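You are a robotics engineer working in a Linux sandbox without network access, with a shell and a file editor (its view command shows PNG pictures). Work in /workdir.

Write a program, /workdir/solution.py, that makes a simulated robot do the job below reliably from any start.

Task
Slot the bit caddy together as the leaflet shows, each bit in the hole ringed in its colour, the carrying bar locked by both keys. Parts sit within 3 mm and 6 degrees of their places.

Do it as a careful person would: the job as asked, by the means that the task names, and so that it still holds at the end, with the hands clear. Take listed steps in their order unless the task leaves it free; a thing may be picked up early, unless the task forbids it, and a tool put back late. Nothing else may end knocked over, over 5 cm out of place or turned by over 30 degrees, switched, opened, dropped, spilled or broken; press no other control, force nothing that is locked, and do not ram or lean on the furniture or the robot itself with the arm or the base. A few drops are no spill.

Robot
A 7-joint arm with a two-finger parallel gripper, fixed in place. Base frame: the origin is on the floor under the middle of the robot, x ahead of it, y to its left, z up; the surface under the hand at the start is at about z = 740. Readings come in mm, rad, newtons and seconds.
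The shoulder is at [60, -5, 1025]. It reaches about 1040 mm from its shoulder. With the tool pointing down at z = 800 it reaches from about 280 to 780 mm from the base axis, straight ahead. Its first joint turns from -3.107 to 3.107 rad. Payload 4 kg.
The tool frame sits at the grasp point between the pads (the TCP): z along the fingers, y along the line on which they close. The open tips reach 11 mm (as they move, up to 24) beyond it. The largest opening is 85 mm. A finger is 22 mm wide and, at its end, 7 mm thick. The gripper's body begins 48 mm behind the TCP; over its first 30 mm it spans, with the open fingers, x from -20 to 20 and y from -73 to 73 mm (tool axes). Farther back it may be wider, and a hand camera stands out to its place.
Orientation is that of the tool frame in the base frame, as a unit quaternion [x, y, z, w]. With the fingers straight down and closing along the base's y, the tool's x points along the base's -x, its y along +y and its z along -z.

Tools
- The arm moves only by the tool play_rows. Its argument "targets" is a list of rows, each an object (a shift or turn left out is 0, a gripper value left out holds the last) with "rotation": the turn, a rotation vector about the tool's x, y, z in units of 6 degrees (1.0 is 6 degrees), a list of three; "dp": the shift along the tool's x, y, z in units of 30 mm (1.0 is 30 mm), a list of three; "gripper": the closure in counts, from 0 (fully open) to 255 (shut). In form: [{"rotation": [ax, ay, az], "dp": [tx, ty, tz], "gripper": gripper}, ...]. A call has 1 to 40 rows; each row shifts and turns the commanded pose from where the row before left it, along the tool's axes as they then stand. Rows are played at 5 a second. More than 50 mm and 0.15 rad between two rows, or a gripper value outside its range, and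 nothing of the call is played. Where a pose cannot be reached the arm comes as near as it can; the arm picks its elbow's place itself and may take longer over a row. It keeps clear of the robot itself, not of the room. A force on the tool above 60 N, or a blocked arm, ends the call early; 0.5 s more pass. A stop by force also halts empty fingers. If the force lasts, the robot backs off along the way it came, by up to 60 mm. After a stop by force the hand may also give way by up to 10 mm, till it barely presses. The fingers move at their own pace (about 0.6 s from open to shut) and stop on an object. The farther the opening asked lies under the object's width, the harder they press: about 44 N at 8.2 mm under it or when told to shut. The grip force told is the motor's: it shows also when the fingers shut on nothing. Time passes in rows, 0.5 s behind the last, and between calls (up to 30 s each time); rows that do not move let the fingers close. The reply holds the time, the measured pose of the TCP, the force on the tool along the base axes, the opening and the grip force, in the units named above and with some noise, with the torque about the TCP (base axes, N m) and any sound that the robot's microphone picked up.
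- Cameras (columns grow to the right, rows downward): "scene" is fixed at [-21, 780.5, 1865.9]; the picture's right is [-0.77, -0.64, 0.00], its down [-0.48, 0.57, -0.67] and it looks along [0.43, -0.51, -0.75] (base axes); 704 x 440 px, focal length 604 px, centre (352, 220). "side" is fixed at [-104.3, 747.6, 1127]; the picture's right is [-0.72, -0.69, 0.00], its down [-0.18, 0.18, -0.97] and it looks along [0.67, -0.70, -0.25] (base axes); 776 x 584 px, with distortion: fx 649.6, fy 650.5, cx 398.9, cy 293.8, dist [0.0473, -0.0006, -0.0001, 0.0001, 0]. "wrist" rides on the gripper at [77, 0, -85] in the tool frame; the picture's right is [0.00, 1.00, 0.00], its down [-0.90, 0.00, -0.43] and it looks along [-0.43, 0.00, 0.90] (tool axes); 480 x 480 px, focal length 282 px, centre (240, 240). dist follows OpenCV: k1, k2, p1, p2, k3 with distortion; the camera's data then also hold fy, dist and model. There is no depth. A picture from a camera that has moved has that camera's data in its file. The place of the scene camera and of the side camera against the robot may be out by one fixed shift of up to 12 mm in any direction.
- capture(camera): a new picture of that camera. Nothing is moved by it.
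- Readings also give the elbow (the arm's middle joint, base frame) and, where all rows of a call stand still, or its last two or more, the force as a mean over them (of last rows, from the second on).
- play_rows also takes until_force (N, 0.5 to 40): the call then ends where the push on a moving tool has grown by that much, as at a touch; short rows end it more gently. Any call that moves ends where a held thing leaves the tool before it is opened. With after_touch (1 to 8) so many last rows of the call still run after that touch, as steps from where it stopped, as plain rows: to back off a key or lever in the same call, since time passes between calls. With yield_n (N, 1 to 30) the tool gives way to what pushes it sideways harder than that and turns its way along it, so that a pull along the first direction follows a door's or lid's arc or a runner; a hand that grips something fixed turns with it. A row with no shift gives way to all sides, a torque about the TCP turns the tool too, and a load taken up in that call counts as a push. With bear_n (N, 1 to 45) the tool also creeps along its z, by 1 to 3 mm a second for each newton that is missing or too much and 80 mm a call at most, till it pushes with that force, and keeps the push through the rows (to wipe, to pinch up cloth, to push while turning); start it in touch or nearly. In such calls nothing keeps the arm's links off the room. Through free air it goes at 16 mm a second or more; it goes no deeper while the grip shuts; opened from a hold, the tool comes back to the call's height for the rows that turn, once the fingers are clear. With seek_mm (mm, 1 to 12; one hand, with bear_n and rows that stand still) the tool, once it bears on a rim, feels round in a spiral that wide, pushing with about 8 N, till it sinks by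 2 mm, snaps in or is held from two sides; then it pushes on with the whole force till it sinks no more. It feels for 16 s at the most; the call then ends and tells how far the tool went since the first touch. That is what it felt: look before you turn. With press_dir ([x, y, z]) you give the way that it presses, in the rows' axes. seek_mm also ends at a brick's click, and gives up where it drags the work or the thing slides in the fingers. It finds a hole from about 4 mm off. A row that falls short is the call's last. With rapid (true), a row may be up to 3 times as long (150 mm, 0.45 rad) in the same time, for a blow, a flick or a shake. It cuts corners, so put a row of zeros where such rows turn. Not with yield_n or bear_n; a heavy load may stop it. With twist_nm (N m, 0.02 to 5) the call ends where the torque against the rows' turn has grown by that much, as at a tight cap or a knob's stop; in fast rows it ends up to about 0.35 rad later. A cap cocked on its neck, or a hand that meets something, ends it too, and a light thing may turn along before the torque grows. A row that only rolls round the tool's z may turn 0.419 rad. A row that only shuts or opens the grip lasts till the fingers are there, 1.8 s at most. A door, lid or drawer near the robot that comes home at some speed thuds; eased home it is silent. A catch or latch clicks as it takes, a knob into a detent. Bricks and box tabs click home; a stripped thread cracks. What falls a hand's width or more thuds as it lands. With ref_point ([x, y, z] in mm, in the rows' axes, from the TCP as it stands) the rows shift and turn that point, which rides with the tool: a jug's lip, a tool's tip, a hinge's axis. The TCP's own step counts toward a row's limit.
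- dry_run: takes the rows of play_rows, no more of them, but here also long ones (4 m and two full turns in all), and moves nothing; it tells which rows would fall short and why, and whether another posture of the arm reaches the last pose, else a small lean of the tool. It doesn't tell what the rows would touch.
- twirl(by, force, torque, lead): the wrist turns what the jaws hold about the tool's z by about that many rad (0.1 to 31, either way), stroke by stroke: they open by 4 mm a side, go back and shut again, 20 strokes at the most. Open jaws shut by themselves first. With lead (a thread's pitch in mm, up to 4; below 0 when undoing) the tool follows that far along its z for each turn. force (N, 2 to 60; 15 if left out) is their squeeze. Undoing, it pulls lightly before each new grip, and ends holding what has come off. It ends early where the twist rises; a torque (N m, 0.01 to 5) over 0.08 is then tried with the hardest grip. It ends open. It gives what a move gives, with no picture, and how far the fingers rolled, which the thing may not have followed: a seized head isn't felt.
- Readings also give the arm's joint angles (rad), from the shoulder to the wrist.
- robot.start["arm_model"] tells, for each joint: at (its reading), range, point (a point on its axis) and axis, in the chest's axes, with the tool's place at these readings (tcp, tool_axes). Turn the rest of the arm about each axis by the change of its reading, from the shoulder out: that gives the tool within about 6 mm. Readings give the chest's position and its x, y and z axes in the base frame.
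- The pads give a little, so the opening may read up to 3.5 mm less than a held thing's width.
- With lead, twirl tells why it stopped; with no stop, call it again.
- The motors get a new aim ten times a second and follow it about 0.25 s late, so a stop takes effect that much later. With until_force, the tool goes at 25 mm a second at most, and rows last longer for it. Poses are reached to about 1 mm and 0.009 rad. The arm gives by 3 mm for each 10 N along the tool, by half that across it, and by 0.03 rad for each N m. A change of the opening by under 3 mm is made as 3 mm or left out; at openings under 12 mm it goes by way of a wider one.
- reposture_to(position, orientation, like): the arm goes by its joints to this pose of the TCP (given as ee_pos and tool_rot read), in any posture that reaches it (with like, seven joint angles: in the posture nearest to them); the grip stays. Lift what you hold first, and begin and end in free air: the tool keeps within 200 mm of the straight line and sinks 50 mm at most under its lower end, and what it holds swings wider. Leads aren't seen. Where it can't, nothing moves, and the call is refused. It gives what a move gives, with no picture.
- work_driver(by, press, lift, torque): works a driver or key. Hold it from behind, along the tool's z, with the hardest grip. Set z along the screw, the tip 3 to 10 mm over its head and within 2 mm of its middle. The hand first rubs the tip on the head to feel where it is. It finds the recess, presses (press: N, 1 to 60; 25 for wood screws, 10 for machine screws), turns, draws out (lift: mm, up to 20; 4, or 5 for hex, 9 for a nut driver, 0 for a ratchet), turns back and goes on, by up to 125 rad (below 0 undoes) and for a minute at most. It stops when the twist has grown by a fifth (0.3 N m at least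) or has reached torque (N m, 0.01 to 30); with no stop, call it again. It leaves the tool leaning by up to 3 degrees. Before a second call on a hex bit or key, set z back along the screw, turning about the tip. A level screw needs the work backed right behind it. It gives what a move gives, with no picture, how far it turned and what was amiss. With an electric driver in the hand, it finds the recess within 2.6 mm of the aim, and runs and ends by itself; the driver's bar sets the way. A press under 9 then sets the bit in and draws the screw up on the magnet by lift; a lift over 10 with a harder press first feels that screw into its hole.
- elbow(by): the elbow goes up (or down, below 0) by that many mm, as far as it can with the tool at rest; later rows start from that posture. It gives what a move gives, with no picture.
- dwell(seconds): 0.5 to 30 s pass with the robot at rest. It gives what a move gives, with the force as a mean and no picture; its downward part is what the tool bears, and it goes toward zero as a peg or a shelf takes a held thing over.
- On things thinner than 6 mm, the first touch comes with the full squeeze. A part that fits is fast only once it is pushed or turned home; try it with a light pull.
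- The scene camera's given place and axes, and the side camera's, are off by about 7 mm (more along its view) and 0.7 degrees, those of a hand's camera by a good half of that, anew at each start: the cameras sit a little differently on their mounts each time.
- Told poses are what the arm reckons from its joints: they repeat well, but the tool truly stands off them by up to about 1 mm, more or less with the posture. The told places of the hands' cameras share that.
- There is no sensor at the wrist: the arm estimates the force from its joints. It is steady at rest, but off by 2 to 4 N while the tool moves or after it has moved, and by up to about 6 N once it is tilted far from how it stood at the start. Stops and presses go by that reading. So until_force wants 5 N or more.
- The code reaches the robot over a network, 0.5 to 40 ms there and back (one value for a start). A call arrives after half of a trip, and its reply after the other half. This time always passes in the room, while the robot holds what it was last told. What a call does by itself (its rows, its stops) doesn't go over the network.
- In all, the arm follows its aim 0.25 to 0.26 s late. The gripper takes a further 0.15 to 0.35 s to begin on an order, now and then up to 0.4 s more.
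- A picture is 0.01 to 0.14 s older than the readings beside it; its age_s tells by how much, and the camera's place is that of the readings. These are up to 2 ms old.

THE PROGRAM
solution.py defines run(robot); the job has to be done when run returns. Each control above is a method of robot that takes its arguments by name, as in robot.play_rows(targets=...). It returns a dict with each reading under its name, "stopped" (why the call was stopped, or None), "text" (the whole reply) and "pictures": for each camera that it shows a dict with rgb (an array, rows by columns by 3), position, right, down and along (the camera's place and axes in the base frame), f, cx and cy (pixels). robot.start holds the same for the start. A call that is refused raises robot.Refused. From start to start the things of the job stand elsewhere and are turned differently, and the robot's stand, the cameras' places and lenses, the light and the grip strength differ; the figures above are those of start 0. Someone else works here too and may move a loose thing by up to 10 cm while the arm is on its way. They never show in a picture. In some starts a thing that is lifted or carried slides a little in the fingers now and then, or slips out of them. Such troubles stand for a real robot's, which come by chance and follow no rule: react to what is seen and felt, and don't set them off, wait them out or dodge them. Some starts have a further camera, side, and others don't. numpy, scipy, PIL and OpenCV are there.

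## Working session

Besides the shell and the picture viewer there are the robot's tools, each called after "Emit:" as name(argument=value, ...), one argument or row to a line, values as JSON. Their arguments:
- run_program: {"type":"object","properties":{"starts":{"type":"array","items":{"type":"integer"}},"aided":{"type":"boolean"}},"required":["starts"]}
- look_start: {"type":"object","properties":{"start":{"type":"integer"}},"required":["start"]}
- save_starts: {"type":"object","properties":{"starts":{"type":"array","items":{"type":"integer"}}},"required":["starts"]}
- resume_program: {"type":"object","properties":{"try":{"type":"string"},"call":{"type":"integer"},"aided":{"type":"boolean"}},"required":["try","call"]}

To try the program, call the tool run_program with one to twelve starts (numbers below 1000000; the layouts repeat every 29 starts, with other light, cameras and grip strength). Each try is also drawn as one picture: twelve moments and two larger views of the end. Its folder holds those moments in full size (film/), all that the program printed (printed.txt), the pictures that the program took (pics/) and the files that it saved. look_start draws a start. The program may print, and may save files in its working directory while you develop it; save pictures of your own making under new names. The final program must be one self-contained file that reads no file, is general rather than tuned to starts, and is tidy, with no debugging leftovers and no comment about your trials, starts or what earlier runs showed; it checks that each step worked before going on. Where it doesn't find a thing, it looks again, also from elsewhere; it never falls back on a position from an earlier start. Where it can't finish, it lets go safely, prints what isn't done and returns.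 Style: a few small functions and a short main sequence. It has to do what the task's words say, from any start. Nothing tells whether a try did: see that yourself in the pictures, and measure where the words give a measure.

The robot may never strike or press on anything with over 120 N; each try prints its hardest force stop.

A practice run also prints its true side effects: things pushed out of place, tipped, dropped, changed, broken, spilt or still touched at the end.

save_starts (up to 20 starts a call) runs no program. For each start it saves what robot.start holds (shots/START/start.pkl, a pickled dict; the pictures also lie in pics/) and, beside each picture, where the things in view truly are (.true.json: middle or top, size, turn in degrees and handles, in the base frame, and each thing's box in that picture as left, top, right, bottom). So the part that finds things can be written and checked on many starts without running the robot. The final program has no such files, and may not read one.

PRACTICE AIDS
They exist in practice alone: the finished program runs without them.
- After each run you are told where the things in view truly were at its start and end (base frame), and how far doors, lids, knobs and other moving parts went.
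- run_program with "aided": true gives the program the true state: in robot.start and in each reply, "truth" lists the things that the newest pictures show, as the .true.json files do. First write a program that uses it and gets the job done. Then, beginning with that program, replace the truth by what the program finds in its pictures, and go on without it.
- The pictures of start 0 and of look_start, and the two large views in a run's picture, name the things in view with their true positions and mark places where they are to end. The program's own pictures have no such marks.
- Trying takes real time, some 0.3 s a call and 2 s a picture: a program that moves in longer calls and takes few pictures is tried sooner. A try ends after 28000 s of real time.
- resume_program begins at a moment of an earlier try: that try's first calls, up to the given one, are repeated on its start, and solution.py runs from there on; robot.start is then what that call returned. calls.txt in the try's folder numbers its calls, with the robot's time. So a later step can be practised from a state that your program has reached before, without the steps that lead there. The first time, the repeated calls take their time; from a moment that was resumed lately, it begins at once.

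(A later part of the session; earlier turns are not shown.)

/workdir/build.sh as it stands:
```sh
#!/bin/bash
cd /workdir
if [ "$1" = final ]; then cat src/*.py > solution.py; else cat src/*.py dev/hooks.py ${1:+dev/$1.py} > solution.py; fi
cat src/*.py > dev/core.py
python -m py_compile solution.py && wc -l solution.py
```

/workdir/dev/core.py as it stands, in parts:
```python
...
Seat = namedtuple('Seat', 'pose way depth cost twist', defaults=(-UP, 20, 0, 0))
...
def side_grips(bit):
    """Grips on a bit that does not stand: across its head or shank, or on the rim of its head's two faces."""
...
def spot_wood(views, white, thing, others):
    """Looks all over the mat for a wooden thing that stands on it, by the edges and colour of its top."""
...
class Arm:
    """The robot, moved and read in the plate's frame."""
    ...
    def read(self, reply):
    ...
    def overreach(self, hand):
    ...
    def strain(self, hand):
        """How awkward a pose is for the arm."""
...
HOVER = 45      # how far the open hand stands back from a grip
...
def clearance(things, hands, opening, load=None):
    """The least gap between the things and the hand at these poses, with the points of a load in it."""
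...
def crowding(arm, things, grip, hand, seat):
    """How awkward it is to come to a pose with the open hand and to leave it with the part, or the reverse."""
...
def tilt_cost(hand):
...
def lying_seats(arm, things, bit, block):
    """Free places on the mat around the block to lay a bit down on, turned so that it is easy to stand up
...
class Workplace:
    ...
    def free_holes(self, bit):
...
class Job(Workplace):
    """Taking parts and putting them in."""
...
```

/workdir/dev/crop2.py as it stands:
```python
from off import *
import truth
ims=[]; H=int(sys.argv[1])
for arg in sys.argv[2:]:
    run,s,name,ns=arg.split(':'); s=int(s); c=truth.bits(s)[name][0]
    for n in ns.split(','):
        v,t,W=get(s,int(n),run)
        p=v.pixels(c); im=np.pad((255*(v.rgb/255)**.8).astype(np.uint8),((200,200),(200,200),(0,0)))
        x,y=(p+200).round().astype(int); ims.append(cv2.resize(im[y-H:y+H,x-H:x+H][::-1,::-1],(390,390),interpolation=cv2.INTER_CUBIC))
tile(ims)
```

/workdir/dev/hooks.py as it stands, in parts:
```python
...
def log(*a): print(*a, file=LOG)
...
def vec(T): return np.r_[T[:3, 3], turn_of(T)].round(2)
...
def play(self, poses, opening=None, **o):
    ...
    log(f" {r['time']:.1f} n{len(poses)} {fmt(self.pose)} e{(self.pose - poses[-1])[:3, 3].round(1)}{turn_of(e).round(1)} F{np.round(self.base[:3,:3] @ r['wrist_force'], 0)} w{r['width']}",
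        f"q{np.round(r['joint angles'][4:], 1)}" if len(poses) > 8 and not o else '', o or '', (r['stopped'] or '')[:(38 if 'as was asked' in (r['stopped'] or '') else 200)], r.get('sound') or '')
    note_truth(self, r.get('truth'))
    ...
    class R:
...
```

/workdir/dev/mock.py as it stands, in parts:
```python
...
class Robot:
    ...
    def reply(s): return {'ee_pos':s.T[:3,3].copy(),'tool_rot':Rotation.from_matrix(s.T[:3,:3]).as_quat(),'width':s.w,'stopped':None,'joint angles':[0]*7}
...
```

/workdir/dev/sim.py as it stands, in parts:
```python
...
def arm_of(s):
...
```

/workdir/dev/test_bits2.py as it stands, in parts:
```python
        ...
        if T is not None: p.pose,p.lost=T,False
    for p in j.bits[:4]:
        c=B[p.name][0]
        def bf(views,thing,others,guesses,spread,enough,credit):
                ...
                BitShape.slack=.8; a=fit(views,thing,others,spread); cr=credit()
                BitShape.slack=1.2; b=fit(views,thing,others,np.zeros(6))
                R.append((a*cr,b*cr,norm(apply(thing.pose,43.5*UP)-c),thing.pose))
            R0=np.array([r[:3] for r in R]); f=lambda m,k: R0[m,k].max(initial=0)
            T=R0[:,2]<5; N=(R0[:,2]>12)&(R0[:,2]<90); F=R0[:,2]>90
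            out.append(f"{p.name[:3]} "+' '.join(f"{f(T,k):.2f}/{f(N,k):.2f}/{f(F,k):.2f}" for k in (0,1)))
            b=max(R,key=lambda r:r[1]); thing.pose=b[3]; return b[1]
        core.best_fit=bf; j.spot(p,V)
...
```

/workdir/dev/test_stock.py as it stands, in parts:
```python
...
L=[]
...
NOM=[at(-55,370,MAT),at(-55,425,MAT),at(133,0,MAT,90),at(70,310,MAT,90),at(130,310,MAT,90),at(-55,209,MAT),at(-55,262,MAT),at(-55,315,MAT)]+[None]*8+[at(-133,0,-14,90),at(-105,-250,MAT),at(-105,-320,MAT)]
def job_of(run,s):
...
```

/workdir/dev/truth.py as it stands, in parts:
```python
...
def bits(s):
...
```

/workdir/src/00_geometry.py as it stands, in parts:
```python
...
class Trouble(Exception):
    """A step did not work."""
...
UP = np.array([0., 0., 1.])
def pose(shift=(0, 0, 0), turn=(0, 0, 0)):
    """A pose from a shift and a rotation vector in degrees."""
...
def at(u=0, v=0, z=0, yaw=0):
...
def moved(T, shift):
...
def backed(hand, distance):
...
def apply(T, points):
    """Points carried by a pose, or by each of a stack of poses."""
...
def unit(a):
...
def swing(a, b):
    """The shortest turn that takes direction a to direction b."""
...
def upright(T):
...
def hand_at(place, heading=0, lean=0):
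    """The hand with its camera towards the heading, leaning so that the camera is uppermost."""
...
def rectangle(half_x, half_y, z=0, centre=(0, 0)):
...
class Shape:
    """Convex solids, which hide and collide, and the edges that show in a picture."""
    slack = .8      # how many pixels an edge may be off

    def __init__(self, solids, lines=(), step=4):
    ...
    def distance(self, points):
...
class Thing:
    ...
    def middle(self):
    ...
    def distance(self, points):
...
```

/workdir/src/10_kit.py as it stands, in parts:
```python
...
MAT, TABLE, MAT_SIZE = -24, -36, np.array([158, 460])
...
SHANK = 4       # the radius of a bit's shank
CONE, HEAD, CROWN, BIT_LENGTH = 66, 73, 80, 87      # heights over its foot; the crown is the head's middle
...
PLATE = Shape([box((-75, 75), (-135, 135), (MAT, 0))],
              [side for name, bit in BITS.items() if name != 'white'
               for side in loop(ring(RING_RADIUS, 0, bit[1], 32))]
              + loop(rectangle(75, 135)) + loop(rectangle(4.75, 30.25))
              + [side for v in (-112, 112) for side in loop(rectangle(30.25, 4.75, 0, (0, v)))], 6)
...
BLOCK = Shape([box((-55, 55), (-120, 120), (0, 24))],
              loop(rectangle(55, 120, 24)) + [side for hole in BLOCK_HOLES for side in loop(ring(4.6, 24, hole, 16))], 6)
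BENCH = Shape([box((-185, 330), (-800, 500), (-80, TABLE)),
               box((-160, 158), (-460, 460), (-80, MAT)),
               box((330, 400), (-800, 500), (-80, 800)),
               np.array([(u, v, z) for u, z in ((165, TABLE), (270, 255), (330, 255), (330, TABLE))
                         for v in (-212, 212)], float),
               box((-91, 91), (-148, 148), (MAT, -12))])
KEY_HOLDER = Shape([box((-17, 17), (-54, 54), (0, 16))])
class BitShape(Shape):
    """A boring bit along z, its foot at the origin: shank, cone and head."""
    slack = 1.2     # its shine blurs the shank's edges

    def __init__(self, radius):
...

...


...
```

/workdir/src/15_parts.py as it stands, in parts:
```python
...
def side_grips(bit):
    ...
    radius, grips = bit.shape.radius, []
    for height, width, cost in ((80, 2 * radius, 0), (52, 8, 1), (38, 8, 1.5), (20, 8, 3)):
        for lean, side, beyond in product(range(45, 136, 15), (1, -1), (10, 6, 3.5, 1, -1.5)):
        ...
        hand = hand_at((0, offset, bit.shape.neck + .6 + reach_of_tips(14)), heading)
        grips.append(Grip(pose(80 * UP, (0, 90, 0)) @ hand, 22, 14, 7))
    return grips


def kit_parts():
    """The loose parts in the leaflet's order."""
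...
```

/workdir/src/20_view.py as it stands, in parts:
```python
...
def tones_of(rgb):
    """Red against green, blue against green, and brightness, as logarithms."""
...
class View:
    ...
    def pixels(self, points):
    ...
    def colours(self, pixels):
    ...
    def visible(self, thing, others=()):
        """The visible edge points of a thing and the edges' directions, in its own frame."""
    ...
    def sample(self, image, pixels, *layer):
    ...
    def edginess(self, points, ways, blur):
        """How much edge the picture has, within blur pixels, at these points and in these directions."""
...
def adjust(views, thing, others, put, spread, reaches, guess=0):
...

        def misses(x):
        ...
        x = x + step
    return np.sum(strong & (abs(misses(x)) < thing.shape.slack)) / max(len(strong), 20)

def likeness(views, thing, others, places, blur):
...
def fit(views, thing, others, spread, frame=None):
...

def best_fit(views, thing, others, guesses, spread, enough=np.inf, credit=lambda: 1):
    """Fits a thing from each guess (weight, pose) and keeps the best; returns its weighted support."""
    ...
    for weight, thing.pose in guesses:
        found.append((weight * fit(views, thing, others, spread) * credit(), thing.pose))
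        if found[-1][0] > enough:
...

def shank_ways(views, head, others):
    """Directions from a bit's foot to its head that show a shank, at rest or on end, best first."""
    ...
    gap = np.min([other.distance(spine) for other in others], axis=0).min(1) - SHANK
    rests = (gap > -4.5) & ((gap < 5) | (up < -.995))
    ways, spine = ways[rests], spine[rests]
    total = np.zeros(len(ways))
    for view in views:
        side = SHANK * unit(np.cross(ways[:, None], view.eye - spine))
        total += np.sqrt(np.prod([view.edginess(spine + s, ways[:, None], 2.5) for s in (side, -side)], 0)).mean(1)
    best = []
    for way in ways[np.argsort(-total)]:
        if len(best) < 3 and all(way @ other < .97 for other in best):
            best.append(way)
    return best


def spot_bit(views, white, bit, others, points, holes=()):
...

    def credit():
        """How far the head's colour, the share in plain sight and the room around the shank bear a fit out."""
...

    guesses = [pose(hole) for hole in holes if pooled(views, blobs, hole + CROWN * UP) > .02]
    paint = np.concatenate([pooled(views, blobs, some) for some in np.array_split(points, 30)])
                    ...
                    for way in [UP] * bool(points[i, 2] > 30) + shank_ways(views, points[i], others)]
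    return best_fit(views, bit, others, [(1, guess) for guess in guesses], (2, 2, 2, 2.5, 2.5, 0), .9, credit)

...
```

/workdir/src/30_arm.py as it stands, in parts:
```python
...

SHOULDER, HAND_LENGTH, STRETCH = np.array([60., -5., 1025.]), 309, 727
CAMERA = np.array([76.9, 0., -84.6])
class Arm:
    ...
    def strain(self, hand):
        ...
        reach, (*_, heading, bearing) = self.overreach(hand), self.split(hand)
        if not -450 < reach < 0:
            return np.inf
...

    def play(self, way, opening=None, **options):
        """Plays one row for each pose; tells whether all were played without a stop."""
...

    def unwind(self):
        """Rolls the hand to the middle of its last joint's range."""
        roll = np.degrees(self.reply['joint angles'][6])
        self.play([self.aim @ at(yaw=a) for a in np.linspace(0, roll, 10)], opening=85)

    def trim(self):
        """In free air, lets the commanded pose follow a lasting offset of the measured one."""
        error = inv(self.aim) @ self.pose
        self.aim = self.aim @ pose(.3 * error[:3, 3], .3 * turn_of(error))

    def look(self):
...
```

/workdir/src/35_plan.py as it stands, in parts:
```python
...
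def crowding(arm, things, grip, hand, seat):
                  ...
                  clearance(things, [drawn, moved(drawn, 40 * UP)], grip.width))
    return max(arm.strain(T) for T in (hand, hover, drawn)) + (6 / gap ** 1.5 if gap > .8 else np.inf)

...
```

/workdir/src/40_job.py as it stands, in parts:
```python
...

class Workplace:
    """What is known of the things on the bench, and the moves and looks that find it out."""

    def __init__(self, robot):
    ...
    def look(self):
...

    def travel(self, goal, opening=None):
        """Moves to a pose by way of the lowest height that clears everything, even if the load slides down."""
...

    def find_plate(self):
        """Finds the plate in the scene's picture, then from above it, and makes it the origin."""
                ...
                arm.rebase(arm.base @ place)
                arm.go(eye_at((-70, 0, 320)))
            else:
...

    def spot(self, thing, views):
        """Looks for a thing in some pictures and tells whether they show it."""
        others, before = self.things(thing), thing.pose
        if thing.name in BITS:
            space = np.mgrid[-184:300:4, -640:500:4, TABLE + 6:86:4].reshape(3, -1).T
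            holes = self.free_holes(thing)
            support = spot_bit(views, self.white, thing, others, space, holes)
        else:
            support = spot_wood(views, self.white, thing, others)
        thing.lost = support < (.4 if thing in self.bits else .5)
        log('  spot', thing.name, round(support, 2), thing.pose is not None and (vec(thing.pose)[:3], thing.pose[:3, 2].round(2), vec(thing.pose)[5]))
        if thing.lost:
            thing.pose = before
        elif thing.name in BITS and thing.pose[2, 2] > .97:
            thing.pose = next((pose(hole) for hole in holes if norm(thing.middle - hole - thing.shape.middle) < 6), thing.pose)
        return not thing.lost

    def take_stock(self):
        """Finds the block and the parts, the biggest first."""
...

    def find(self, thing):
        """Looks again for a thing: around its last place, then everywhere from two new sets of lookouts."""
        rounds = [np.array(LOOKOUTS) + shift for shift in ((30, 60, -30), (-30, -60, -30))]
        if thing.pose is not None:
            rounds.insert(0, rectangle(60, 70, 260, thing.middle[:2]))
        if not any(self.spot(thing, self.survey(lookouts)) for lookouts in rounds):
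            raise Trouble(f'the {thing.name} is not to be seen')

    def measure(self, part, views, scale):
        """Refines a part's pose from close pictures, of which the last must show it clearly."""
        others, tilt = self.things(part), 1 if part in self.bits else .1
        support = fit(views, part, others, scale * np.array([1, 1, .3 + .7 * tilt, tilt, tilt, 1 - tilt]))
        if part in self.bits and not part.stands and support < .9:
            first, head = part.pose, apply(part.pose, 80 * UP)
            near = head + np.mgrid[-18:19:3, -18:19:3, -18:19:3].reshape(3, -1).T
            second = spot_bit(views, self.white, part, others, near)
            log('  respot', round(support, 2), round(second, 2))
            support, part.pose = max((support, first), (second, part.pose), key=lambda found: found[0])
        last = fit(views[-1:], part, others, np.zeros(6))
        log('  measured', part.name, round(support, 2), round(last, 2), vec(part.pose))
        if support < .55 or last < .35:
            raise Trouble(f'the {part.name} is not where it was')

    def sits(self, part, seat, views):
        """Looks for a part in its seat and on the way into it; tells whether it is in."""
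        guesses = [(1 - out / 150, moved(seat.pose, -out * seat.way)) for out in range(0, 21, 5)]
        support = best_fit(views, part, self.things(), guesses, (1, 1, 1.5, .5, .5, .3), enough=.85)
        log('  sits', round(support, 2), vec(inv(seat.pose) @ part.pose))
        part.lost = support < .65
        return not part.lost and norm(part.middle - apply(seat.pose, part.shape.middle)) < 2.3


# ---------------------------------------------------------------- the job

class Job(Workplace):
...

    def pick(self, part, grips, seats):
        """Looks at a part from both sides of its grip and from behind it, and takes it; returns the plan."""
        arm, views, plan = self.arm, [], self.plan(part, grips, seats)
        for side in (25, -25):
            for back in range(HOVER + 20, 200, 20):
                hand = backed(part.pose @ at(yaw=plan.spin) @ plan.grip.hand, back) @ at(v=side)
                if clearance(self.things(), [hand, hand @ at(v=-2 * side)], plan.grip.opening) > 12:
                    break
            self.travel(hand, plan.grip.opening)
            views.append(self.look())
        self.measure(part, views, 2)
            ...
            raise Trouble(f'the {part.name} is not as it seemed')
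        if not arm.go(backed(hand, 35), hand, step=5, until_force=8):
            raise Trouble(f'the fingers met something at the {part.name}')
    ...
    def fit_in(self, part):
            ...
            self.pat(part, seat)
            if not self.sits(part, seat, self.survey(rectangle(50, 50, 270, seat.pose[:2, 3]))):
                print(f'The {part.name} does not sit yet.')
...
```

```bash
cd /workdir; python - <<'EOF'
def sub(f,a,b):
    s=open(f).read(); assert s.count(a)>=1,(f,a); open(f,'w').write(s.replace(a,b,1))
f='src/20_view.py'
sub(f,"(abs(misses(x)) < thing.shape.slack))","(abs(misses(x)) < .8))")
sub('src/00_geometry.py','''    slack = .8      # how many pixels an edge may be off
''','')
sub('src/10_kit.py','''    slack = 1.2     # its shine blurs the shank's edges
''','')
sub(f,'''def shank_ways(views, head, others):''','''def streak(views, head, ways):
    """For each direction from a bit's foot to its head, how well a shank there stands out from both its sides."""
    spine = head - np.arange(18, 77, 4)[:, None] * ways[:, None]
    total = number = 0
    for view in views:
        side = unit(np.cross(ways[:, None], view.eye - spine))
        left, *inner, right = (tones_of(view.colours(view.pixels(spine + s * side))) for s in (-7, -2, 0, 2, 7))
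        contrast = np.minimum(*(norm(np.mean(inner, 0) - beside, axis=-1) for beside in (left, right)))
        seen = view.sample(view.clear, view.pixels(spine))
        total, number = total + (seen * contrast ** 2 / (contrast ** 2 + .15 ** 2)).sum(1), number + seen.sum(1)
    return total / (number + 5.)


def shank_ways(views, head, others):''')
sub(f,'''    rests = (gap > -4.5) & ((gap < 5) | (up < -.995))
    ways, spine = ways[rests], spine[rests]
    total = np.zeros(len(ways))
    for view in views:
        side = SHANK * unit(np.cross(ways[:, None], view.eye - spine))
        total += np.sqrt(np.prod([view.edginess(spine + s, ways[:, None], 2.5) for s in (side, -side)], 0)).mean(1)
    best = []
    for way in ways[np.argsort(-total)]:
        if len(best) < 3 and all(way @ other < .97 for other in best):
            best.append(way)
    return best
''','''    ways = ways[(gap > -4.5) & ((gap < 5) | (up < -.995))]
    return list(ways[peaks(ways, streak(views, head, ways), .25, 3)])
''')
EOF
./build.sh t3; cd dev; python - <<'EOF'
s=open('test_bits2.py').read()
s=s.replace("BitShape.slack=1.2; b=fit(views,thing,others,np.zeros(6))","st=streak(views,apply(thing.pose,80*UP),thing.pose[None,:3,2])[0]; b=likeness(views,thing,others,thing.pose[None],1.2)[0]")
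s=s.replace("R.append((a*cr,b*cr,norm(apply(thing.pose,43.5*UP)-c),thing.pose))","R.append((a*cr,b*cr,norm(apply(thing.pose,43.5*UP)-c),thing.pose,st))")
s=s.replace("R0=np.array([r[:3] for r in R])","R0=np.array([r[:3]+r[4:] for r in R])").replace("for k in (0,1))","for k in (0,1,3)).replace('0.','.')").replace("key=lambda r:r[1]); thing.pose=b[3]; return b[1]","key=lambda r:r[0]); thing.pose=b[3]; return b[0]")
s=s.replace("for p in j.bits[:4]:","for p in j.bits[:4]:\n        if norm(j.free_holes(p)-B[p.name][0]+43.5*UP,axis=1).min()<4: continue")
open('test_bits2.py','w').write(s)
EOF
(OMP_NUM_THREADS=1 python test_bits2.py 012 254 239 256 242 250 & OMP_NUM_THREADS=1 python test_bits2.py 012 253 135 232 235 244; wait) | tr '|' '\n' | paste - - 
```

```text
1358 solution.py
254 275 bla .42/.00/.30 .49/.00/.17 .66/.00/.60 	 blu .63/.00/.27 .62/.00/.28 .86/.00/.49 
 gre .52/.53/.42 .55/.44/.24 .78/.65/.42	253 268 pur .57/.56/.29 .59/.32/.27 .79/.48/.58 
 blu .68/.38/.40 .63/.23/.22 .57/.57/.45 	 gre .70/.50/.32 .60/.38/.22 .68/.54/.42
239 275 bla .62/.25/.33 .62/.14/.24 .83/.37/.64 	 pur .61/.58/.28 .64/.39/.26 .85/.52/.54 
 gre .61/.53/.30 .61/.44/.23 .80/.64/.40	135 276 bla .69/.58/.49 .68/.35/.34 .88/.53/.36 
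 pur .75/.49/.29 .70/.45/.21 .84/.65/.54 	 blu .71/.52/.49 .65/.37/.26 .87/.50/.46 
 gre .81/.51/.42 .69/.27/.24 .64/.47/.40	256 275 pur .78/.49/.33 .64/.36/.26 .85/.43/.54 
 blu .87/.57/.38 .75/.45/.24 .85/.72/.53 	 gre .74/.52/.35 .65/.46/.27 .81/.72/.43
232 276 blu .70/.44/.28 .67/.38/.24 .86/.51/.47 	 gre .66/.49/.25 .64/.46/.25 .83/.76/.40
242 275 blu .71/.45/.22 .56/.42/.20 .65/.50/.48 	 gre .73/.62/.30 .61/.53/.23 .79/.66/.34
235 276 bla .48/.32/.17 .56/.28/.16 .77/.47/.37 	 pur .54/.42/.24 .60/.31/.25 .82/.47/.50 
 blu .71/.29/.19 .68/.25/.19 .74/.43/.46 	 gre .55/.41/.23 .55/.41/.23 .82/.68/.40
250 275 bla .81/.75/.36 .66/.61/.27 .76/.66/.66 	 blu .71/.51/.28 .63/.43/.20 .86/.36/.46 
 gre .67/.42/.29 .68/.33/.23 .84/.63/.36	244 276 bla .81/.54/.24 .67/.30/.19 .68/.48/.25 
 blu .83/.49/.30 .77/.40/.26 .85/.47/.47 	 gre .79/.57/.50 .69/.43/.46 .75/.65/.72
```

```bash
cd /workdir; python - <<'EOF'
def sub(f,a,b):
    s=open(f).read(); assert s.count(a)>=1,(f,a); open(f,'w').write(s.replace(a,b,1))
f='src/20_view.py'
sub(f,"enough=np.inf, credit=lambda: 1):","enough=np.inf, judge=float):")
sub(f,"weight * fit(views, thing, others, spread) * credit(), thing.pose","weight * judge(fit(views, thing, others, spread)), thing.pose")
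s=open(f).read()
a=s.index("    def credit():"); b=s.index("    guesses = [pose(hole) for hole in holes if")
s=s[:a]+'''    def judge(support):
        """Weighs a fit by its edges, its paint, its shank, its share in plain sight and the room it has."""
        head, axis = apply(bit.pose, CROWN * UP), bit.pose[:3, 2]
        edges = support * likeness(views, bit, others, bit.pose[None], 1.2)[0]
        paint = min(1, pooled(views, shares, head) / .3) ** .5
        if any(norm(bit.pose[:3, 3] - hole) < 5 for hole in holes) and axis[2] > .97:
            return 1.3 * paint * edges ** .5
        shown, whole = (sum(len(view.visible(bit, hiding)[0]) for view in views) for hiding in (others, ()))
        gap = min(other.distance(head - np.outer(range(0, 75, 4), axis)).min() for other in others)
        return (paint * (edges * streak(views, head, axis[None])[0]) ** (1 / 3)
                * (.4 + .6 * shown / (whole + 1)) * np.clip(1 + gap / 8, 0, 1))

'''+s[b:]
s=s.replace("(2, 2, 2, 2.5, 2.5, 0), .9, credit)","(2, 2, 2, 2.5, 2.5, 0), .85, judge)")
open(f,'w').write(s)

f='src/30_arm.py'
s=open(f).read()
a=s.index("    def unwind(self):"); b=s.index("    def trim(self):")
s=s[:a]+'''    def unwind(self):
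        """High in free air, takes the plain posture: hand down, elbow up, no joint wound."""
        place = apply(inv(self.base), self.aim[:3, 3])
        bearing = np.arctan2(*(place - SHOULDER)[1::-1])
        hand = hand_at(place, np.degrees(bearing))
        self.read(self.robot.reposture_to(position=list(place), like=[bearing, .5, 0, 1.2, 0, 1.4, 0],
                                          orientation=list(Rotation.from_matrix(hand[:3, :3]).as_quat())))
        self.aim = self.base @ hand

'''+s[b:]
s=s.replace("SHOULDER, HAND_LENGTH, STRETCH = np.array([60., -5., 1025.]), 309, 727","SHOULDER, HAND_LENGTH = np.array([60., -5., 1025.]), 309\nSTRETCH, PLAY = 727, 450      # the wrist's longest reach from the shoulder, and how much it can draw in")
s=s.replace("if not -450 < reach < 0:","if not -PLAY < reach < 0:")
s=s.replace('''    def play(self, way''','''    def route(self, goal, height):
        """The corners of a way at some height; the hand hangs plumb on it if it would else fold the arm too far."""
        corners = [moved(T, (height - T[2, 3]) * UP) for T in (self.aim, goal)]
        if min(map(self.overreach, self.between(*corners, 15))) < -PLAY:
            corners[1:1] = [hand_at(T[:3, 3], self.split(T)[5]) for T in corners]
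        return corners

    def play(self, way''')
open(f,'w').write(s)

f='src/40_job.py'
s=open(f).read()
a=s.index("    def travel(self"); b=s.index("    def find_plate(self):")
s=s[:a]+'''    def clear_route(self, goal, opening):
        """The lowest way to a pose that clears everything, even if the load slides down."""
        arm, things = self.arm, self.things(self.held)
        load = self.held and np.vstack([apply(self.in_hand, self.held.shape.skin) - drop * T[2, :3]
                                        for drop, T in ((0, goal), (18, goal), (18, arm.aim))])
        for height in np.arange(max(arm.aim[2, 3], goal[2, 3]), 400, 15):
            route = arm.route(goal, height)
            way = route[:1] + [T for a, b in zip(route, route[1:]) for T in arm.between(a, b, 15)]
            if all(clearance(things, [arm.drawn_in(T)], width, load) > 10
                   for T in way for width in {arm.width, opening}):
                break
        return route

    def travel(self, goal, opening=None):
        """Moves to a pose over the things; if a joint comes to its end, starts afresh from the plain posture."""
        arm = self.arm
        for _ in range(2):
            route = self.clear_route(goal, arm.width if opening is None else opening)
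            if opening is not None and abs(opening - arm.width) > 15:
                arm.go(route[0])
                arm.grip(opening)
            if arm.go(*route, goal, step=30 if self.held else 42, opening=opening):
                return arm.trim()
            if arm.reply['stopped']:
                break
            arm.go(arm.route(goal, 300)[0], hand_at((-50, arm.aim[1, 3], 300), arm.split(arm.aim)[5]))
            arm.unwind()
        raise Trouble('the arm was stopped on its way')

'''+s[b:]
s=s.replace("arm.go(eye_at((-70, 0, 320)))","arm.go(eye_at((0, 0, 320), 0, 15), opening=85)")
a=s.index("    def measure(self"); b=s.index("    def sits(self")
s=s[:a]+'''    def measure(self, part, views, scale):
        """Refines a part's pose from close pictures, of which the last must show it clearly."""
        others, tilt = self.things(part), 1 if part in self.bits else .1
        support = fit(views, part, others, scale * np.array([1, 1, .3 + .7 * tilt, tilt, tilt, 1 - tilt]))
        last = fit(views[-1:], part, others, np.zeros(6))
        log('  measured', part.name, round(support, 2), round(last, 2), vec(part.pose)[:3], part.pose[:3, 2].round(2))
        if support < (.45 if part in self.bits else .55) or last < .35:
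            raise Trouble(f'the {part.name} is not where it was')

    def inspect(self, part, hand, opening):
        """Measures a part from three sides of the hand's pose for it; returns the pictures."""
        views = []
        for shift in ((0, 40, 0), (-60, 0, 0), (0, -40, 0)):
            for back in range(HOVER + 30, 200, 20):
                goal = backed(hand, back) @ pose(shift)
                if clearance(self.things(), [goal], opening) > 12:
                    break
            self.travel(goal, opening)
            views.append(self.look())
        if not part.stands:
            near = apply(part.pose, CROWN * UP) + np.mgrid[-18:19:3, -18:19:3, -18:19:3].reshape(3, -1).T
            log('  respot', spot_bit(views, self.white, part, self.things(part), near))
        self.measure(part, views, 2 if part.stands else .7)
        return views

'''+s[b:]
a=s.index("    def pick(self"); b=s.index("        if not arm.go(backed(hand, 35)")
s=s[:a]+'''    def pick(self, part, grips, seats):
        """Looks at a part closely and takes it; returns the plan."""
        arm, plan = self.arm, self.plan(part, grips, seats)
        views = self.inspect(part, part.pose @ at(yaw=plan.spin) @ plan.grip.hand, plan.grip.opening)
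        plan = self.plan(part, grips, seats)
        part.pose, grip = part.pose @ at(yaw=plan.spin), plan.grip
        self.travel(backed(part.pose @ grip.hand, HOVER), grip.opening)
        self.measure(part, views + [self.look()], .7)
        hand = (upright(part.pose) if part.stands else part.pose) @ grip.hand
'''+s[b:]
open(f,'w').write(s)
f='dev/hooks.py'
sub(f,"""f"q{np.round(r['joint angles'][4:], 1)}" if len(poses) > 8 and not o else ''""","""f"q{np.round(r['joint angles'], 1)}" if len(poses) > 8 and not o else ''""")
sub(f,"r.get('sound') or '')","r.get('sound') or '', [l for l in r['text'].split('\\n') if 'out of reach' in l] or '')")
EOF
./build.sh t3; cd dev; python - <<'EOF'
s=open('test_bits2.py').read()
a=s.index("                r=[]"); b=s.index("            R0=")
s=s[:a]+"                a=credit(fit(views,thing,others,spread)); R.append((a,0,norm(apply(thing.pose,43.5*UP)-c),thing.pose,0))\n"+s[b:]
s=s.replace("for k in (0,1,3))","for k in (0,))").replace("        if norm(j.free","        if 0 and norm(j.free").replace("j.bits[:4]","j.bits")
open('test_bits2.py','w').write(s)
EOF
(OMP_NUM_THREADS=1 python test_bits2.py 012 254 239 256 242 250 & OMP_NUM_THREADS=1 python test_bits2.py 012 253 135 232 235 244; wait) 
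```

```text
1385 solution.py
254 283 bla .47/.00/.24 | pur .96/.40/.25 | blu .70/.00/.33 | gre .61/.52/.32 | red 1.00/.36/.27 | ora 1.00/.27/.27 | yel .99/.00/.47 | whi .98/.34/.46
253 276 bla .83/.52/.31 | pur .64/.42/.29 | blu .62/.28/.30 | gre .66/.46/.29 | red 1.00/.35/.30 | ora .91/.39/.31 | yel .98/.00/.55 | whi .97/.41/.47
239 284 bla .67/.20/.32 | pur .69/.46/.28 | blu .98/.38/.33 | gre .65/.53/.28 | red .99/.28/.28 | ora 1.03/.34/.30 | yel 1.03/.00/.50 | whi .94/.32/.49
135 282 bla .72/.47/.29 | pur .75/.52/.27 | blu .74/.43/.35 | gre .71/.36/.30 | red 1.08/.41/.33 | ora 1.06/.49/.37 | yel 1.10/.00/.53 | whi 1.05/.47/.50
256 284 bla 1.08/.56/.35 | pur .75/.42/.32 | blu .82/.57/.34 | gre .71/.55/.33 | red 1.10/.41/.43 | ora 1.11/.33/.38 | yel 1.13/.00/.52 | whi 1.13/.39/.56
232 282 bla .90/.51/.26 | pur .98/.38/.27 | blu .72/.44/.32 | gre .70/.55/.29 | red 1.00/.39/.35 | ora .98/.41/.29 | yel .94/.00/.46 | whi 1.01/.42/.47
242 284 bla 1.03/.52/.24 | pur 1.06/.45/.28 | blu .61/.43/.26 | gre .71/.60/.27 | red 1.09/.29/.31 | ora 1.08/.32/.29 | yel 1.08/.00/.56 | whi 1.07/.38/.30
235 283 bla .56/.33/.20 | pur .64/.39/.28 | blu .71/.28/.24 | gre .62/.47/.27 | red 1.03/.41/.27 | ora 1.04/.29/.26 | yel 1.02/.42/.39 | whi 1.00/.30/.38
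250 284 bla .72/.67/.34 | pur 1.07/.44/.30 | blu .72/.42/.28 | gre .72/.39/.26 | red 1.10/.34/.44 | ora 1.09/.43/.29 | yel 1.11/.00/.52 | whi 1.09/.40/.48
244 284 bla .71/.41/.22 | pur 1.13/.36/.25 | blu .82/.45/.31 | gre .74/.51/.49 | red 1.15/.35/.49 | ora 1.13/.32/.31 | yel 1.15/.42/.50 | whi 1.11/.00/.53
```

```bash
cd /workdir; python - <<'EOF'
f='src/40_job.py'
s=open(f).read()
a=s.index("    def spot(self"); b=s.index("    def take_stock(self")
s=s[:a]+'''    def spot(self, thing, views):
        """Puts a thing where some pictures most likely show it, and tells whether that is sure."""
        if thing in self.bits:
            space = np.mgrid[-184:300:4, -640:500:4, TABLE + 6:86:4].astype('f4').reshape(3, -1).T
            holes = self.free_holes(thing) + [thing.seats[0].pose[:3, 3]]
            support = spot_bit(views, self.white, thing, self.things(thing), space, holes)
            for hole in holes:
                if support and norm(thing.middle - hole - thing.shape.middle) < 5 and thing.pose[2, 2] > .97:
                    thing.pose = pose(hole)
        else:
            support = spot_wood(views, self.white, thing, self.things(thing))
        thing.lost = support < .55
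        log('  spot', thing.name, round(support, 2), thing.pose is not None and (vec(thing.pose)[:3], thing.pose[:3, 2].round(2), vec(thing.pose)[5]))
        return not thing.lost

'''+s[b:]
a=s.index("    def find(self"); b=s.index("    def measure(self")
s=s[:a]+'''    def find(self, thing):
        """Looks again for a thing, by turns around its likeliest place and everywhere from new lookouts."""
        for shift in (None, (30, 60, -30), None, (-30, -60, -30), None):
            if shift or thing.pose is not None:
                lookouts = np.add(LOOKOUTS, shift) if shift else around(thing.middle)
                if self.spot(thing, self.survey(lookouts)):
                    return
        raise Trouble(f'the {thing.name} is not to be seen')

'''+s[b:]
s=s.replace('''

class Workplace:''','''

def around(place):
    """Four lookouts over a place."""
    return rectangle(50, 60, 270, (np.clip(place[0], -60, 110), place[1]))


class Workplace:''')
s=s.replace("self.survey(rectangle(50, 50, 270, seat.pose[:2, 3]))","self.survey(around(seat.pose[:3, 3]))")
open(f,'w').write(s)
EOF
./build.sh t3; cd dev; cat > test_plan3.py <<'EOF'
from test_stock import *
from sim import arm_of
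for s in map(int,sys.argv[2:]):
    j,V=job_of(sys.argv[1],s); j.block.pose=at(30,-310,MAT); j.holder.pose=at(-105,-285,MAT); B=truth.bits(s); j.arm=arm_of(s)
    for p,T in zip(j.parts,NOM):
        if T is not None: p.pose,p.lost=T,False
    for p in j.bits: j.spot(p,V)
    pickle.dump([p.pose for p in j.bits],open(f'/tmp/bits{s}.pk','wb'))
    j.pick=lambda part,grips,seats: j.plan(part,grips,seats)
    for p in sorted(j.bits,key=lambda b:-b.middle[2]):
        if p.stands: continue
        seats=[Seat(pose(h),-UP,24,0) for h in j.free_holes(p)]
        try: j.plan(p,side_grips(p)+p.grips,seats); print(s,p.name,apply(p.pose,80*UP).round(),p.pose[:3,2].round(2),L[-1][:150])
        except Trouble as e: print(s,p.name,apply(p.pose,80*UP).round(),p.pose[:3,2].round(2),e)
EOF
(OMP_NUM_THREADS=1 python test_plan3.py 012 239 235 135 & OMP_NUM_THREADS=1 python test_plan3.py 012 253 254 244; wait); grep "spot green" ../runs/012_start239/log.txt
```

```text
1389 solution.py
239 purple [ -53. -322.   -8.] [ 0.04 -0.99  0.15]   plan 3.8 w 8 [-17.85   0.    56.78] [ 0.97  0.   -0.26] src [ -52. -296.    6.    6.    4.  -89.  -45.] dst [ -23. -403.   33.    0.  -75.    0.  -5
239 green [ -37. -440.  -11.] [-0.99 -0.06  0.12]   plan 6.3 w 22 [14.68  0.   94.68] [-0.71  0.   -0.71] src [ -49. -442.    5.    4.  -38.    2.  -53.] dst [ -18. -410.   71.   22.  -39. -150.  -50.
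239 black [ 172. -348.  -18.] [ 0.76 -0.65  0.04]   plan 15.7 w 35.0 [-21.52   0.    76.31] [0.97 0.   0.26] src [ 170. -343.    4.  -16.  -10.  -40.  -36.] dst [-119. -410.   15.  -13.   22. -150.  -
235 purple [ -55. -282.   -8.] [-0.01 -0.98  0.18]   plan 3.8 w 8 [-17.85   0.    56.78] [ 0.97  0.   -0.26] src [ -55. -255.    5.    4.   -2.  -90.  -31.] dst [ -23. -403.   33.    0.  -75.    0.  -4
235 blue [ 110. -202.  -10.] [-0.71  0.69  0.15]   plan 5.2 w 8 [18.16  0.   62.49] [-0.87  0.   -0.5 ] src [ 125. -216.    6.  -16.  -15.  -44.  -20.] dst [ -21. -412.   38.   30.  -52. -150.  -41.]
235 green [ -38. -330.  -12.] [0.07 0.99 0.13]   plan 19.2 w 14 [32.54 -5.   80.  ] [-1.  0. -0.] src [ -50. -333.   18.    6.  -13. -185.  -37.] dst [ -88. -416.   20.   -5.    3.  -30.  -46.] 0
235 black [ 178. -308.  -18.] [0.74 0.67 0.06]   plan 19.6 w 14 [35.46 -5.   80.  ] [-1.  0. -0.] src [ 168. -299.   15.   -8.  -11.  -49.  -25.] dst [-101. -192.   30.   17.    8.  -29.  -27.] 0
135 green [  44. -419.   12.] [0.12 0.81 0.58]   plan 5.9 w 8 [14.83  0.   52.83] [-0.71  0.   -0.71] src [  38. -449.    9.  -10.   -3. -103.  -41.] dst [ -15. -413.   29.   32.  -32. -135.  -42.]
135 black [ 138. -342.   -5.] [ 0.58 -0.79  0.2 ]   plan 4.7 w 8 [-17.85   0.    56.78] [ 0.97  0.   -0.26] src [ 120. -322.    7.    8.   -4.  -52.  -29.] dst [ -23. -403.   33.    0.  -75.    0.  -4
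135 purple [ -42. -262.   -7.] [-0.1   0.98  0.16]   plan 18.3 w 14 [34.34 -5.   80.  ] [-1.  0. -0.] src [ -58. -268.   22.   11.  -21.    4.  -33.] dst [ -76. -385.   26.    4.   -7.  -60.  -44.] 0
135 blue [ 133. -235.  -10.] [ 0.23 -0.96  0.14]   plan 2.7 w 26 [-17.42   0.    84.67] [ 0.97  0.   -0.26] src [ 133. -237.    8.    7.    0.  -76.  -22.] dst [ -22. -403.   61.    0.  -75.    0.  -
253 purple [  -0. -255.   16.] [0.85 0.33 0.42]   plan 7.0 w 30 [-19.55   0.    85.24] [ 0.97  0.   -0.26] src [  -0. -263.   34.   24.    1.   29.  -22.] dst [ -25. -403.   61.    0.  -75.    0.  -
253 blue [ 111. -137.  -10.] [ 0.9  -0.25 -0.34]   plan 16.0 w 26 [-17.78   0.    69.73] [0.87 0.   0.5 ] src [ 107. -140.   10.    8.  -13.  -21.   -9.] dst [-102. -405.    6.  -32.   19. -120.  -40
253 green [ -52. -418.  -12.] [-0.47  0.87  0.16]   plan 8.9 w 22 [20.14  0.   87.63] [-0.87  0.   -0.5 ] src [ -58. -417.    8.  -13.  -21.  -66.  -38.] dst [ -19. -417.   64.   42.  -42. -135.  -36.
254 blue [ 120. -269.  -10.] [-0.32 -0.94  0.13]   plan 4.7 w 8 [-17.85   0.    56.78] [ 0.97  0.   -0.26] src [ 127. -245.    5.    6.   -6. -108.  -14.] dst [ -22. -408.   33.   19.  -72.   15.  -3
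254 black [ 200. -390.  -17.] [ 0.55 -0.83  0.09]   plan 8.8 w 8 [-17.85   0.    56.78] [ 0.97  0.   -0.26] src [ 179. -374.   -4.   24.  -17.  -51.  -23.] dst [ -22. -408.   33.   19.  -72.   15.  -3
254 green [   9. -564.  -24.] [ 0.82 -0.56  0.11]   plan 9.3 w 8 [-22.67   0.    56.01] [ 0.97  0.   -0.26] src [ -10. -546.   -5.   -2.   13.  -36.  -44.] dst [ -27. -409.   32.   19.  -72.   15.  -3
244 blue [ 118. -149.  -10.] [-0.14  0.98  0.13]   plan 5.4 w 8 [-20.26   0.    57.43] [ 0.97  0.   -0.26] src [ 123. -173.    7.   -8.    4.   99.  -11.] dst [ -25. -403.   33.    0.  -75.    0.  -3
244 green [ -11. -446.  -12.] [-0.98  0.18  0.12]   plan 13.3 w 8 [22.49  0.   60.99] [-0.87  0.   -0.5 ] src [   8. -458.    7.   15.  -28.  -18.  -39.] dst [ -21. -419.   37.   42.  -42. -135.  -38.
244 black [ 262. -445.  -17.] [0.98 0.04 0.17]   plan 12.1 w 35.0 [-11.5    0.    73.36] [0.87 0.   0.5 ] src [ 253. -445.   -7.   -1.  -40.    3.  -28.] dst [ -89. -408.    5.  -35.   20. -120.  -
  spot green 0.66 (array([  42.99, -429.4 ,   -8.31]), array([-0.99, -0.14, -0.05]), np.float64(2.29))
  spot green 0.75 (array([  41.94, -435.32,  -20.8 ]), array([-0.99, -0.06,  0.1 ]), np.float64(0.88))
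  spot green 0.76 (array([  42.16, -435.65,  -20.52]), array([-0.99, -0.06,  0.1 ]), np.float64(0.65))
  spot green 0.71 (array([  41.97, -435.53,  -21.1 ]), array([-0.99, -0.06,  0.1 ]), np.float64(0.82))
```

```bash
cd /workdir/dev; ls ../runs/012_start239/*green*pkl | tail -1; cat > dbg_plan.py <<'EOF'
from test_stock import *
from sim import arm_of
run,s,n,name=sys.argv[1],int(sys.argv[2]),int(sys.argv[3]),sys.argv[4]
v=load(glob.glob(f'/workdir/runs/{run}_start{s}/v{n:03d}*.pkl')[0])
j,V=job_of(run,s); j.arm=Arm.__new__(Arm); j.arm.base=v.d['base']
pool=[j.block,j.holder]+j.parts
for nm,T in v.d['things'][2:]:
    t=next(t for t in pool if t.name==nm); pool.remove(t); t.pose=T; t.lost=False
p=[b for b in j.bits if b.name==name][0]
print('block',vec(j.block.pose),'bit',apply(p.pose,80*UP).round(1),p.pose[:3,2].round(2),'base',vec(j.arm.base))
things=j.things(p); grips=side_grips(p)+p.grips; R=[]
for g in grips:
    for spin in p.spins:
        hand=p.pose@at(yaw=spin)@g.hand
        if hand[2,2]<-.6:
            c=g.cost+tilt_cost(hand)+crowding(j.arm,things,g,hand,Seat(p.pose))
            gap=min((clearance([t],[hand],g.opening),t.name) for t in things)
            R.append((c,-gap[0],g.width,spin,g.hand[:3,3].round(),g.hand[:3,2].round(2),gap[1],round(j.arm.overreach(hand))))
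R.sort(key=lambda r:r[:2])
for r in R[:8]: print(*[round(x,1) if isinstance(x,float) else x for x in r])
LS=lying_seats(j.arm,things,p,j.block); print([(round(x.cost,1),x.pose[:2,3].round()) for x in LS[:4]])
EOF
python dbg_plan.py 012 239 29 green
```

```text
../runs/012_start239/v031_green.pkl
block [  28.83 -310.49  -24.19    0.      0.     -0.19] bit [ -37.3 -440.2  -12.6] [-0.99 -0.06  0.1 ] base [-499.49   66.71 -775.48    0.      0.     44.8 ]
inf -8.0 14 330 [33. -5. 80.] [-1.  0. -0.] bench 135
inf -8.0 14 330 [33. -5. 80.] [-1.  0. -0.] bench 135
inf -7.1 14 315 [33.  0. 80.] [-1.  0. -0.] bench 189
inf -7.1 14 315 [33.  0. 80.] [-1.  0. -0.] bench 189
inf -5.6 14 345 [33. -5. 80.] [-1.  0. -0.] block 69
inf -5.6 14 345 [33. -5. 80.] [-1.  0. -0.] block 69
inf -4.1 14 315 [33.  5. 80.] [-1.  0. -0.] block 186
inf -4.1 14 315 [33.  5. 80.] [-1.  0. -0.] block 186
[(np.float64(9.2), array([ -58., -374.])), (np.float64(9.3), array([ -58., -354.])), (np.float64(10.1), array([ -43., -374.])), (np.float64(10.1), array([ -43., -354.]))]
```

```bash
cd /workdir/dev; sed -i 's/^R.sort/R=[r for r in R if r[-1]<20]; R.sort/' dbg_plan.py; python dbg_plan.py 012 239 29 green
```

```text
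block [  28.83 -310.49  -24.19    0.      0.     -0.19] bit [ -37.3 -440.2  -12.6] [-0.99 -0.06  0.1 ] base [-499.49   66.71 -775.48    0.      0.     44.8 ]
inf -3.2 14 0 [33. -5. 80.] [-1.  0. -0.] block -1
inf -3.2 14 0 [33. -5. 80.] [-1.  0. -0.] block -1
inf -1.2 22 180 [-15.   0.  95.] [ 0.71  0.   -0.71] block -122
inf -1.2 22 0 [15.  0. 95.] [-0.71  0.   -0.71] block -122
inf -0.6 22 15 [20.  0. 85.] [-0.97  0.   -0.26] block -126
inf -0.6 22 195 [-20.   0.  85.] [ 0.97  0.   -0.26] block -126
inf -0.3 22 180 [-18.   0.  90.] [ 0.87  0.   -0.5 ] block -94
inf -0.3 22 0 [18.  0. 90.] [-0.87  0.   -0.5 ] block -94
[(np.float64(9.2), array([ -58., -374.])), (np.float64(9.3), array([ -58., -354.])), (np.float64(10.1), array([ -43., -374.])), (np.float64(10.1), array([ -43., -354.]))]
```

```bash
cd /workdir/dev; cat test_plan2.py | head -30
```

```text
import sys; sys.path.insert(0,'/workdir/dev')
from test_plan import *
import os
def tscene(s):
    W,P=nominal(); T=truth.bits(s); B=pickle.load(open(f'/tmp/bits{s}.pk','rb')) if os.path.exists(f'/tmp/bits{s}.pk') else None; rng=np.random.default_rng(s)
    for b in P[8:16]:
        c,y,t=T[b.name]; r=b.shape.radius
        if t<10: b.pose=at(c[0],c[1],c[2]-43.5); continue
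        C=[]
        for g in(1,-1):
            a=np.array([g*np.sin(np.radians(y))*np.sin(np.radians(t)),-g*np.cos(np.radians(y))*np.sin(np.radians(t)),np.cos(np.radians(t))])
            if B and (t<72 or t>100): a=B[b.name][:3,2]
            b.pose=pose(c,swing(UP,a))@pose(-43.5*UP); sk=apply(b.pose,b.shape.skin)
            if abs(W[0].distance(sk).min())<2: b.pose=moved(b.pose,-W[0].distance(sk).min()*UP)
            pen=min(o.distance(apply(b.pose,b.shape.skin)).min() for o in W[:3])
            C.append(((a@B[b.name][:3,2] if B else min(pen,-1)+.1*rng.random()),b.pose))
        b.pose=max(C,key=lambda x:x[0])[1]
    return W,P,arm_of(s)
if __name__=='__main__':
    for s in map(int,sys.argv[1:]): handle(s,*tscene(s))
```

```bash
cd /workdir; python - <<'EOF'
def sub(f,a,b):
    s=open(f).read(); assert s.count(a)>=1,(f,a); open(f,'w').write(s.replace(a,b,1))
f='src/15_parts.py'
sub(f,"((80, 2 * radius, 0), (52, 8, 1), (38, 8, 1.5), (20, 8, 3))","((80, 2 * radius, 0), (86, 2 * radius, 4), (52, 8, 2), (38, 8, 2.5), (20, 8, 4))")
sub(f,"""hand, 22, 14, 7))
    return grips""","""hand, 22, 14, 7))
    return grips + [grip._replace(opening=grip.width + 4, cost=grip.cost + 8) for grip in grips]""")
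f='src/35_plan.py'
sub(f,"    return max(arm.strain(T) for T in (hand, hover, drawn)) + (6 / gap ** 1.5 if gap > .8 else np.inf)",
"    strain = max(arm.strain(hand), *(min(arm.strain(T), 10) for T in (hover, drawn)))\n    return strain + (6 / gap ** 1.5 if gap > .8 else np.inf)")
EOF
./build.sh t3; cd dev; ls /tmp/bits?.pk /tmp/bits??.pk 2>/dev/null | wc -l; cat > test_plan4.py <<'EOF'
from test_stock import *
from sim import arm_of
import sim,os
def tscene(s,noise,seed):
    j=Job.__new__(Job); j.parts=kit_parts(); j.bits,(j.bar,*j.keys)=j.parts[8:16],j.parts[16:]
    j.bench,j.plate=Thing('bench',BENCH,at()),Thing('plate',PLATE,at()); j.block,j.holder=Thing('block',BLOCK,at(30,-310,MAT)),Thing('key holder',KEY_HOLDER,at(-105,-285,MAT)); j.held=None; j.arm=arm_of(s)
    for p,T in zip(j.parts,sim.NOM): p.pose,p.lost=T,False
    W=[j.bench,j.plate,j.block]
    T=truth.bits(s); B=pickle.load(open(f'/tmp/bits{s}.pk','rb')) if os.path.exists(f'/tmp/bits{s}.pk') else None; rng=np.random.default_rng(s); r2=np.random.default_rng(seed)
    for b in j.bits:
        c,y,t=T[b.name]
        if t<10: b.pose=at(c[0],c[1],c[2]-43.5); continue
        C=[]
        for g in(1,-1):
            a=np.array([g*np.sin(np.radians(y))*np.sin(np.radians(t)),-g*np.cos(np.radians(y))*np.sin(np.radians(t)),np.cos(np.radians(t))])
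            if B and (t<72 or t>100): a=B[b.name][:3,2]
            b.pose=pose(c,swing(UP,a))@pose(-43.5*UP); sk=apply(b.pose,b.shape.skin)
            if abs(W[0].distance(sk).min())<2: b.pose=moved(b.pose,-W[0].distance(sk).min()*UP)
            pen=min(o.distance(apply(b.pose,b.shape.skin)).min() for o in W[:3])
            C.append(((a@B[b.name][:3,2] if B else min(pen,-1)+.1*rng.random()),b.pose))
        b.pose=moved(max(C,key=lambda x:x[0])[1],noise*r2.normal(size=3))
    return j
def handle(s,j):
    out=[]
    for rnd in range(2):
      for bit in sorted(j.bits,key=lambda b:-b.middle[2]):
        for k in range(3):
            if bit.stands: break
            loose=[o.middle for o in j.bits if o is not bit and not o.stands]
            seats=[Seat(pose(h),-UP,24,sum(max(100-norm(h-p),0) for p in loose)/25) for h in j.free_holes(bit)]
            try: p=j.plan(bit,side_grips(bit)+bit.grips,seats)
            except Trouble: out.append(bit.name[:3]+' NONE!!'); break
            out.append(f"{bit.name[:3]} {p.cost:.0f}/{'pinch' if p.grip.width==14 else 'shank' if p.grip.width==8 else 'head'}{'-tight' if p.grip.opening==p.grip.width+4 else ''}{'' if p.seat.depth else '-lay'}")
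            bit.pose=p.seat.pose; bit.laid+=not p.seat.depth
    return out
if __name__=='__main__':
  for s in map(int,sys.argv[3:]):
    t=time.time(); print(s,', '.join(handle(s,tscene(s,float(sys.argv[1]),int(sys.argv[2])+s))),f'{time.time()-t:.0f}s',flush=True)
EOF
(OMP_NUM_THREADS=1 timeout 560 python test_plan4.py 1 100 $(seq 0 2 28) & OMP_NUM_THREADS=1 timeout 560 python test_plan4.py 1 100 $(seq 1 2 27); wait)
```

```text
1390 solution.py
12
0 blu 9/head, gre 17/pinch-lay, gre 3/head 18s
1 bla 7/shank, pur 3/head, blu 4/head, gre 11/head 21s
2 pur 5/shank, gre 11/shank 13s
4 blu 4/head, gre 3/head 2s
6 gre 11/shank 14s
3 pur 7/shank, blu 11/shank, gre 19/pinch-lay, gre 3/head, bla 17/pinch-lay, bla 2/head 43s
5 bla 7/shank, blu 4/head, gre 11/head 17s
8 blu 12/shank, gre 12/head-lay, gre 3/head 47s
10 gre 3/head 1s
7 pur 6/shank, gre 6/head, bla 14/head-lay, bla 1/head 14s
12 blu 6/shank, gre 16/shank, bla 14/head-lay, bla 1/head 31s
14 bla 3/head, blu 5/head, gre 7/shank 5s
9 bla 9/shank, pur 11/head, blu 15/shank-lay, blu 2/head 46s
11 pur 4/head, gre 17/pinch-lay, gre 3/head 13s
16 blu 4/head, gre 17/pinch-lay, gre 3/head, bla 12/head-lay, bla 1/head 34s
18 blu 8/shank, gre 9/head 23s
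13 gre 12/shank, blu 8/head, bla 20/head-lay, bla 1/head 49s
20 bla 5/shank, pur 6/shank, blu 5/head, gre 16/head-lay, gre 3/head 25s
15 pur 12/shank, blu 11/head, gre 7/head 48s
22 blu 5/head, bla 12/head-lay, bla 1/head, gre 12/head-lay, gre 4/head 53s
24 blu 4/head, pur 8/shank, gre 16/pinch-lay, gre 4/head 20s
26 pur 7/head, blu 9/shank, gre 5/head 6s
17 pur 18/pinch-lay, pur 1/head, blu 13/head-lay, blu 2/head, gre 16/shank, bla 17/pinch-lay, bla 1/head 63s
28 pur 7/shank, gre 3/head, blu 16/pinch-lay, blu 2/head, bla 12/head-lay, bla 1/head 39s
19 gre 7/head, bla 11/shank, pur 18/pinch-lay, pur 2/head, blu 3/head 36s
21 pur 7/head, blu 18/head-lay, blu 2/head, gre 6/head 35s
23 pur 2/head, blu 18/pinch-lay, blu 3/head, gre 4/head 30s
25 pur 3/head, bla 10/shank, blu 4/head, gre 17/pinch-lay, gre 4/head 26s
27 bla 9/shank, blu 9/shank, gre 17/head-lay, gre 4/head 45s
```

```bash
cd /workdir
OMP_NUM_THREADS=1 python dev/mock.py 20 2>&1 | tail -2 | cut -c1-170; ./build.sh t3
```

```text
  plan 1.9 w 26 [ 0.  8. 47.] [ 0.  0. -1.] src [-105. -328.   23.    0.   -0.  -90.  -49.] dst [  -0. -130.  127.    0.   -0.  -90.  -23.] 28.5
done 573.899999999995 26.932246208190918
1390 solution.py
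```

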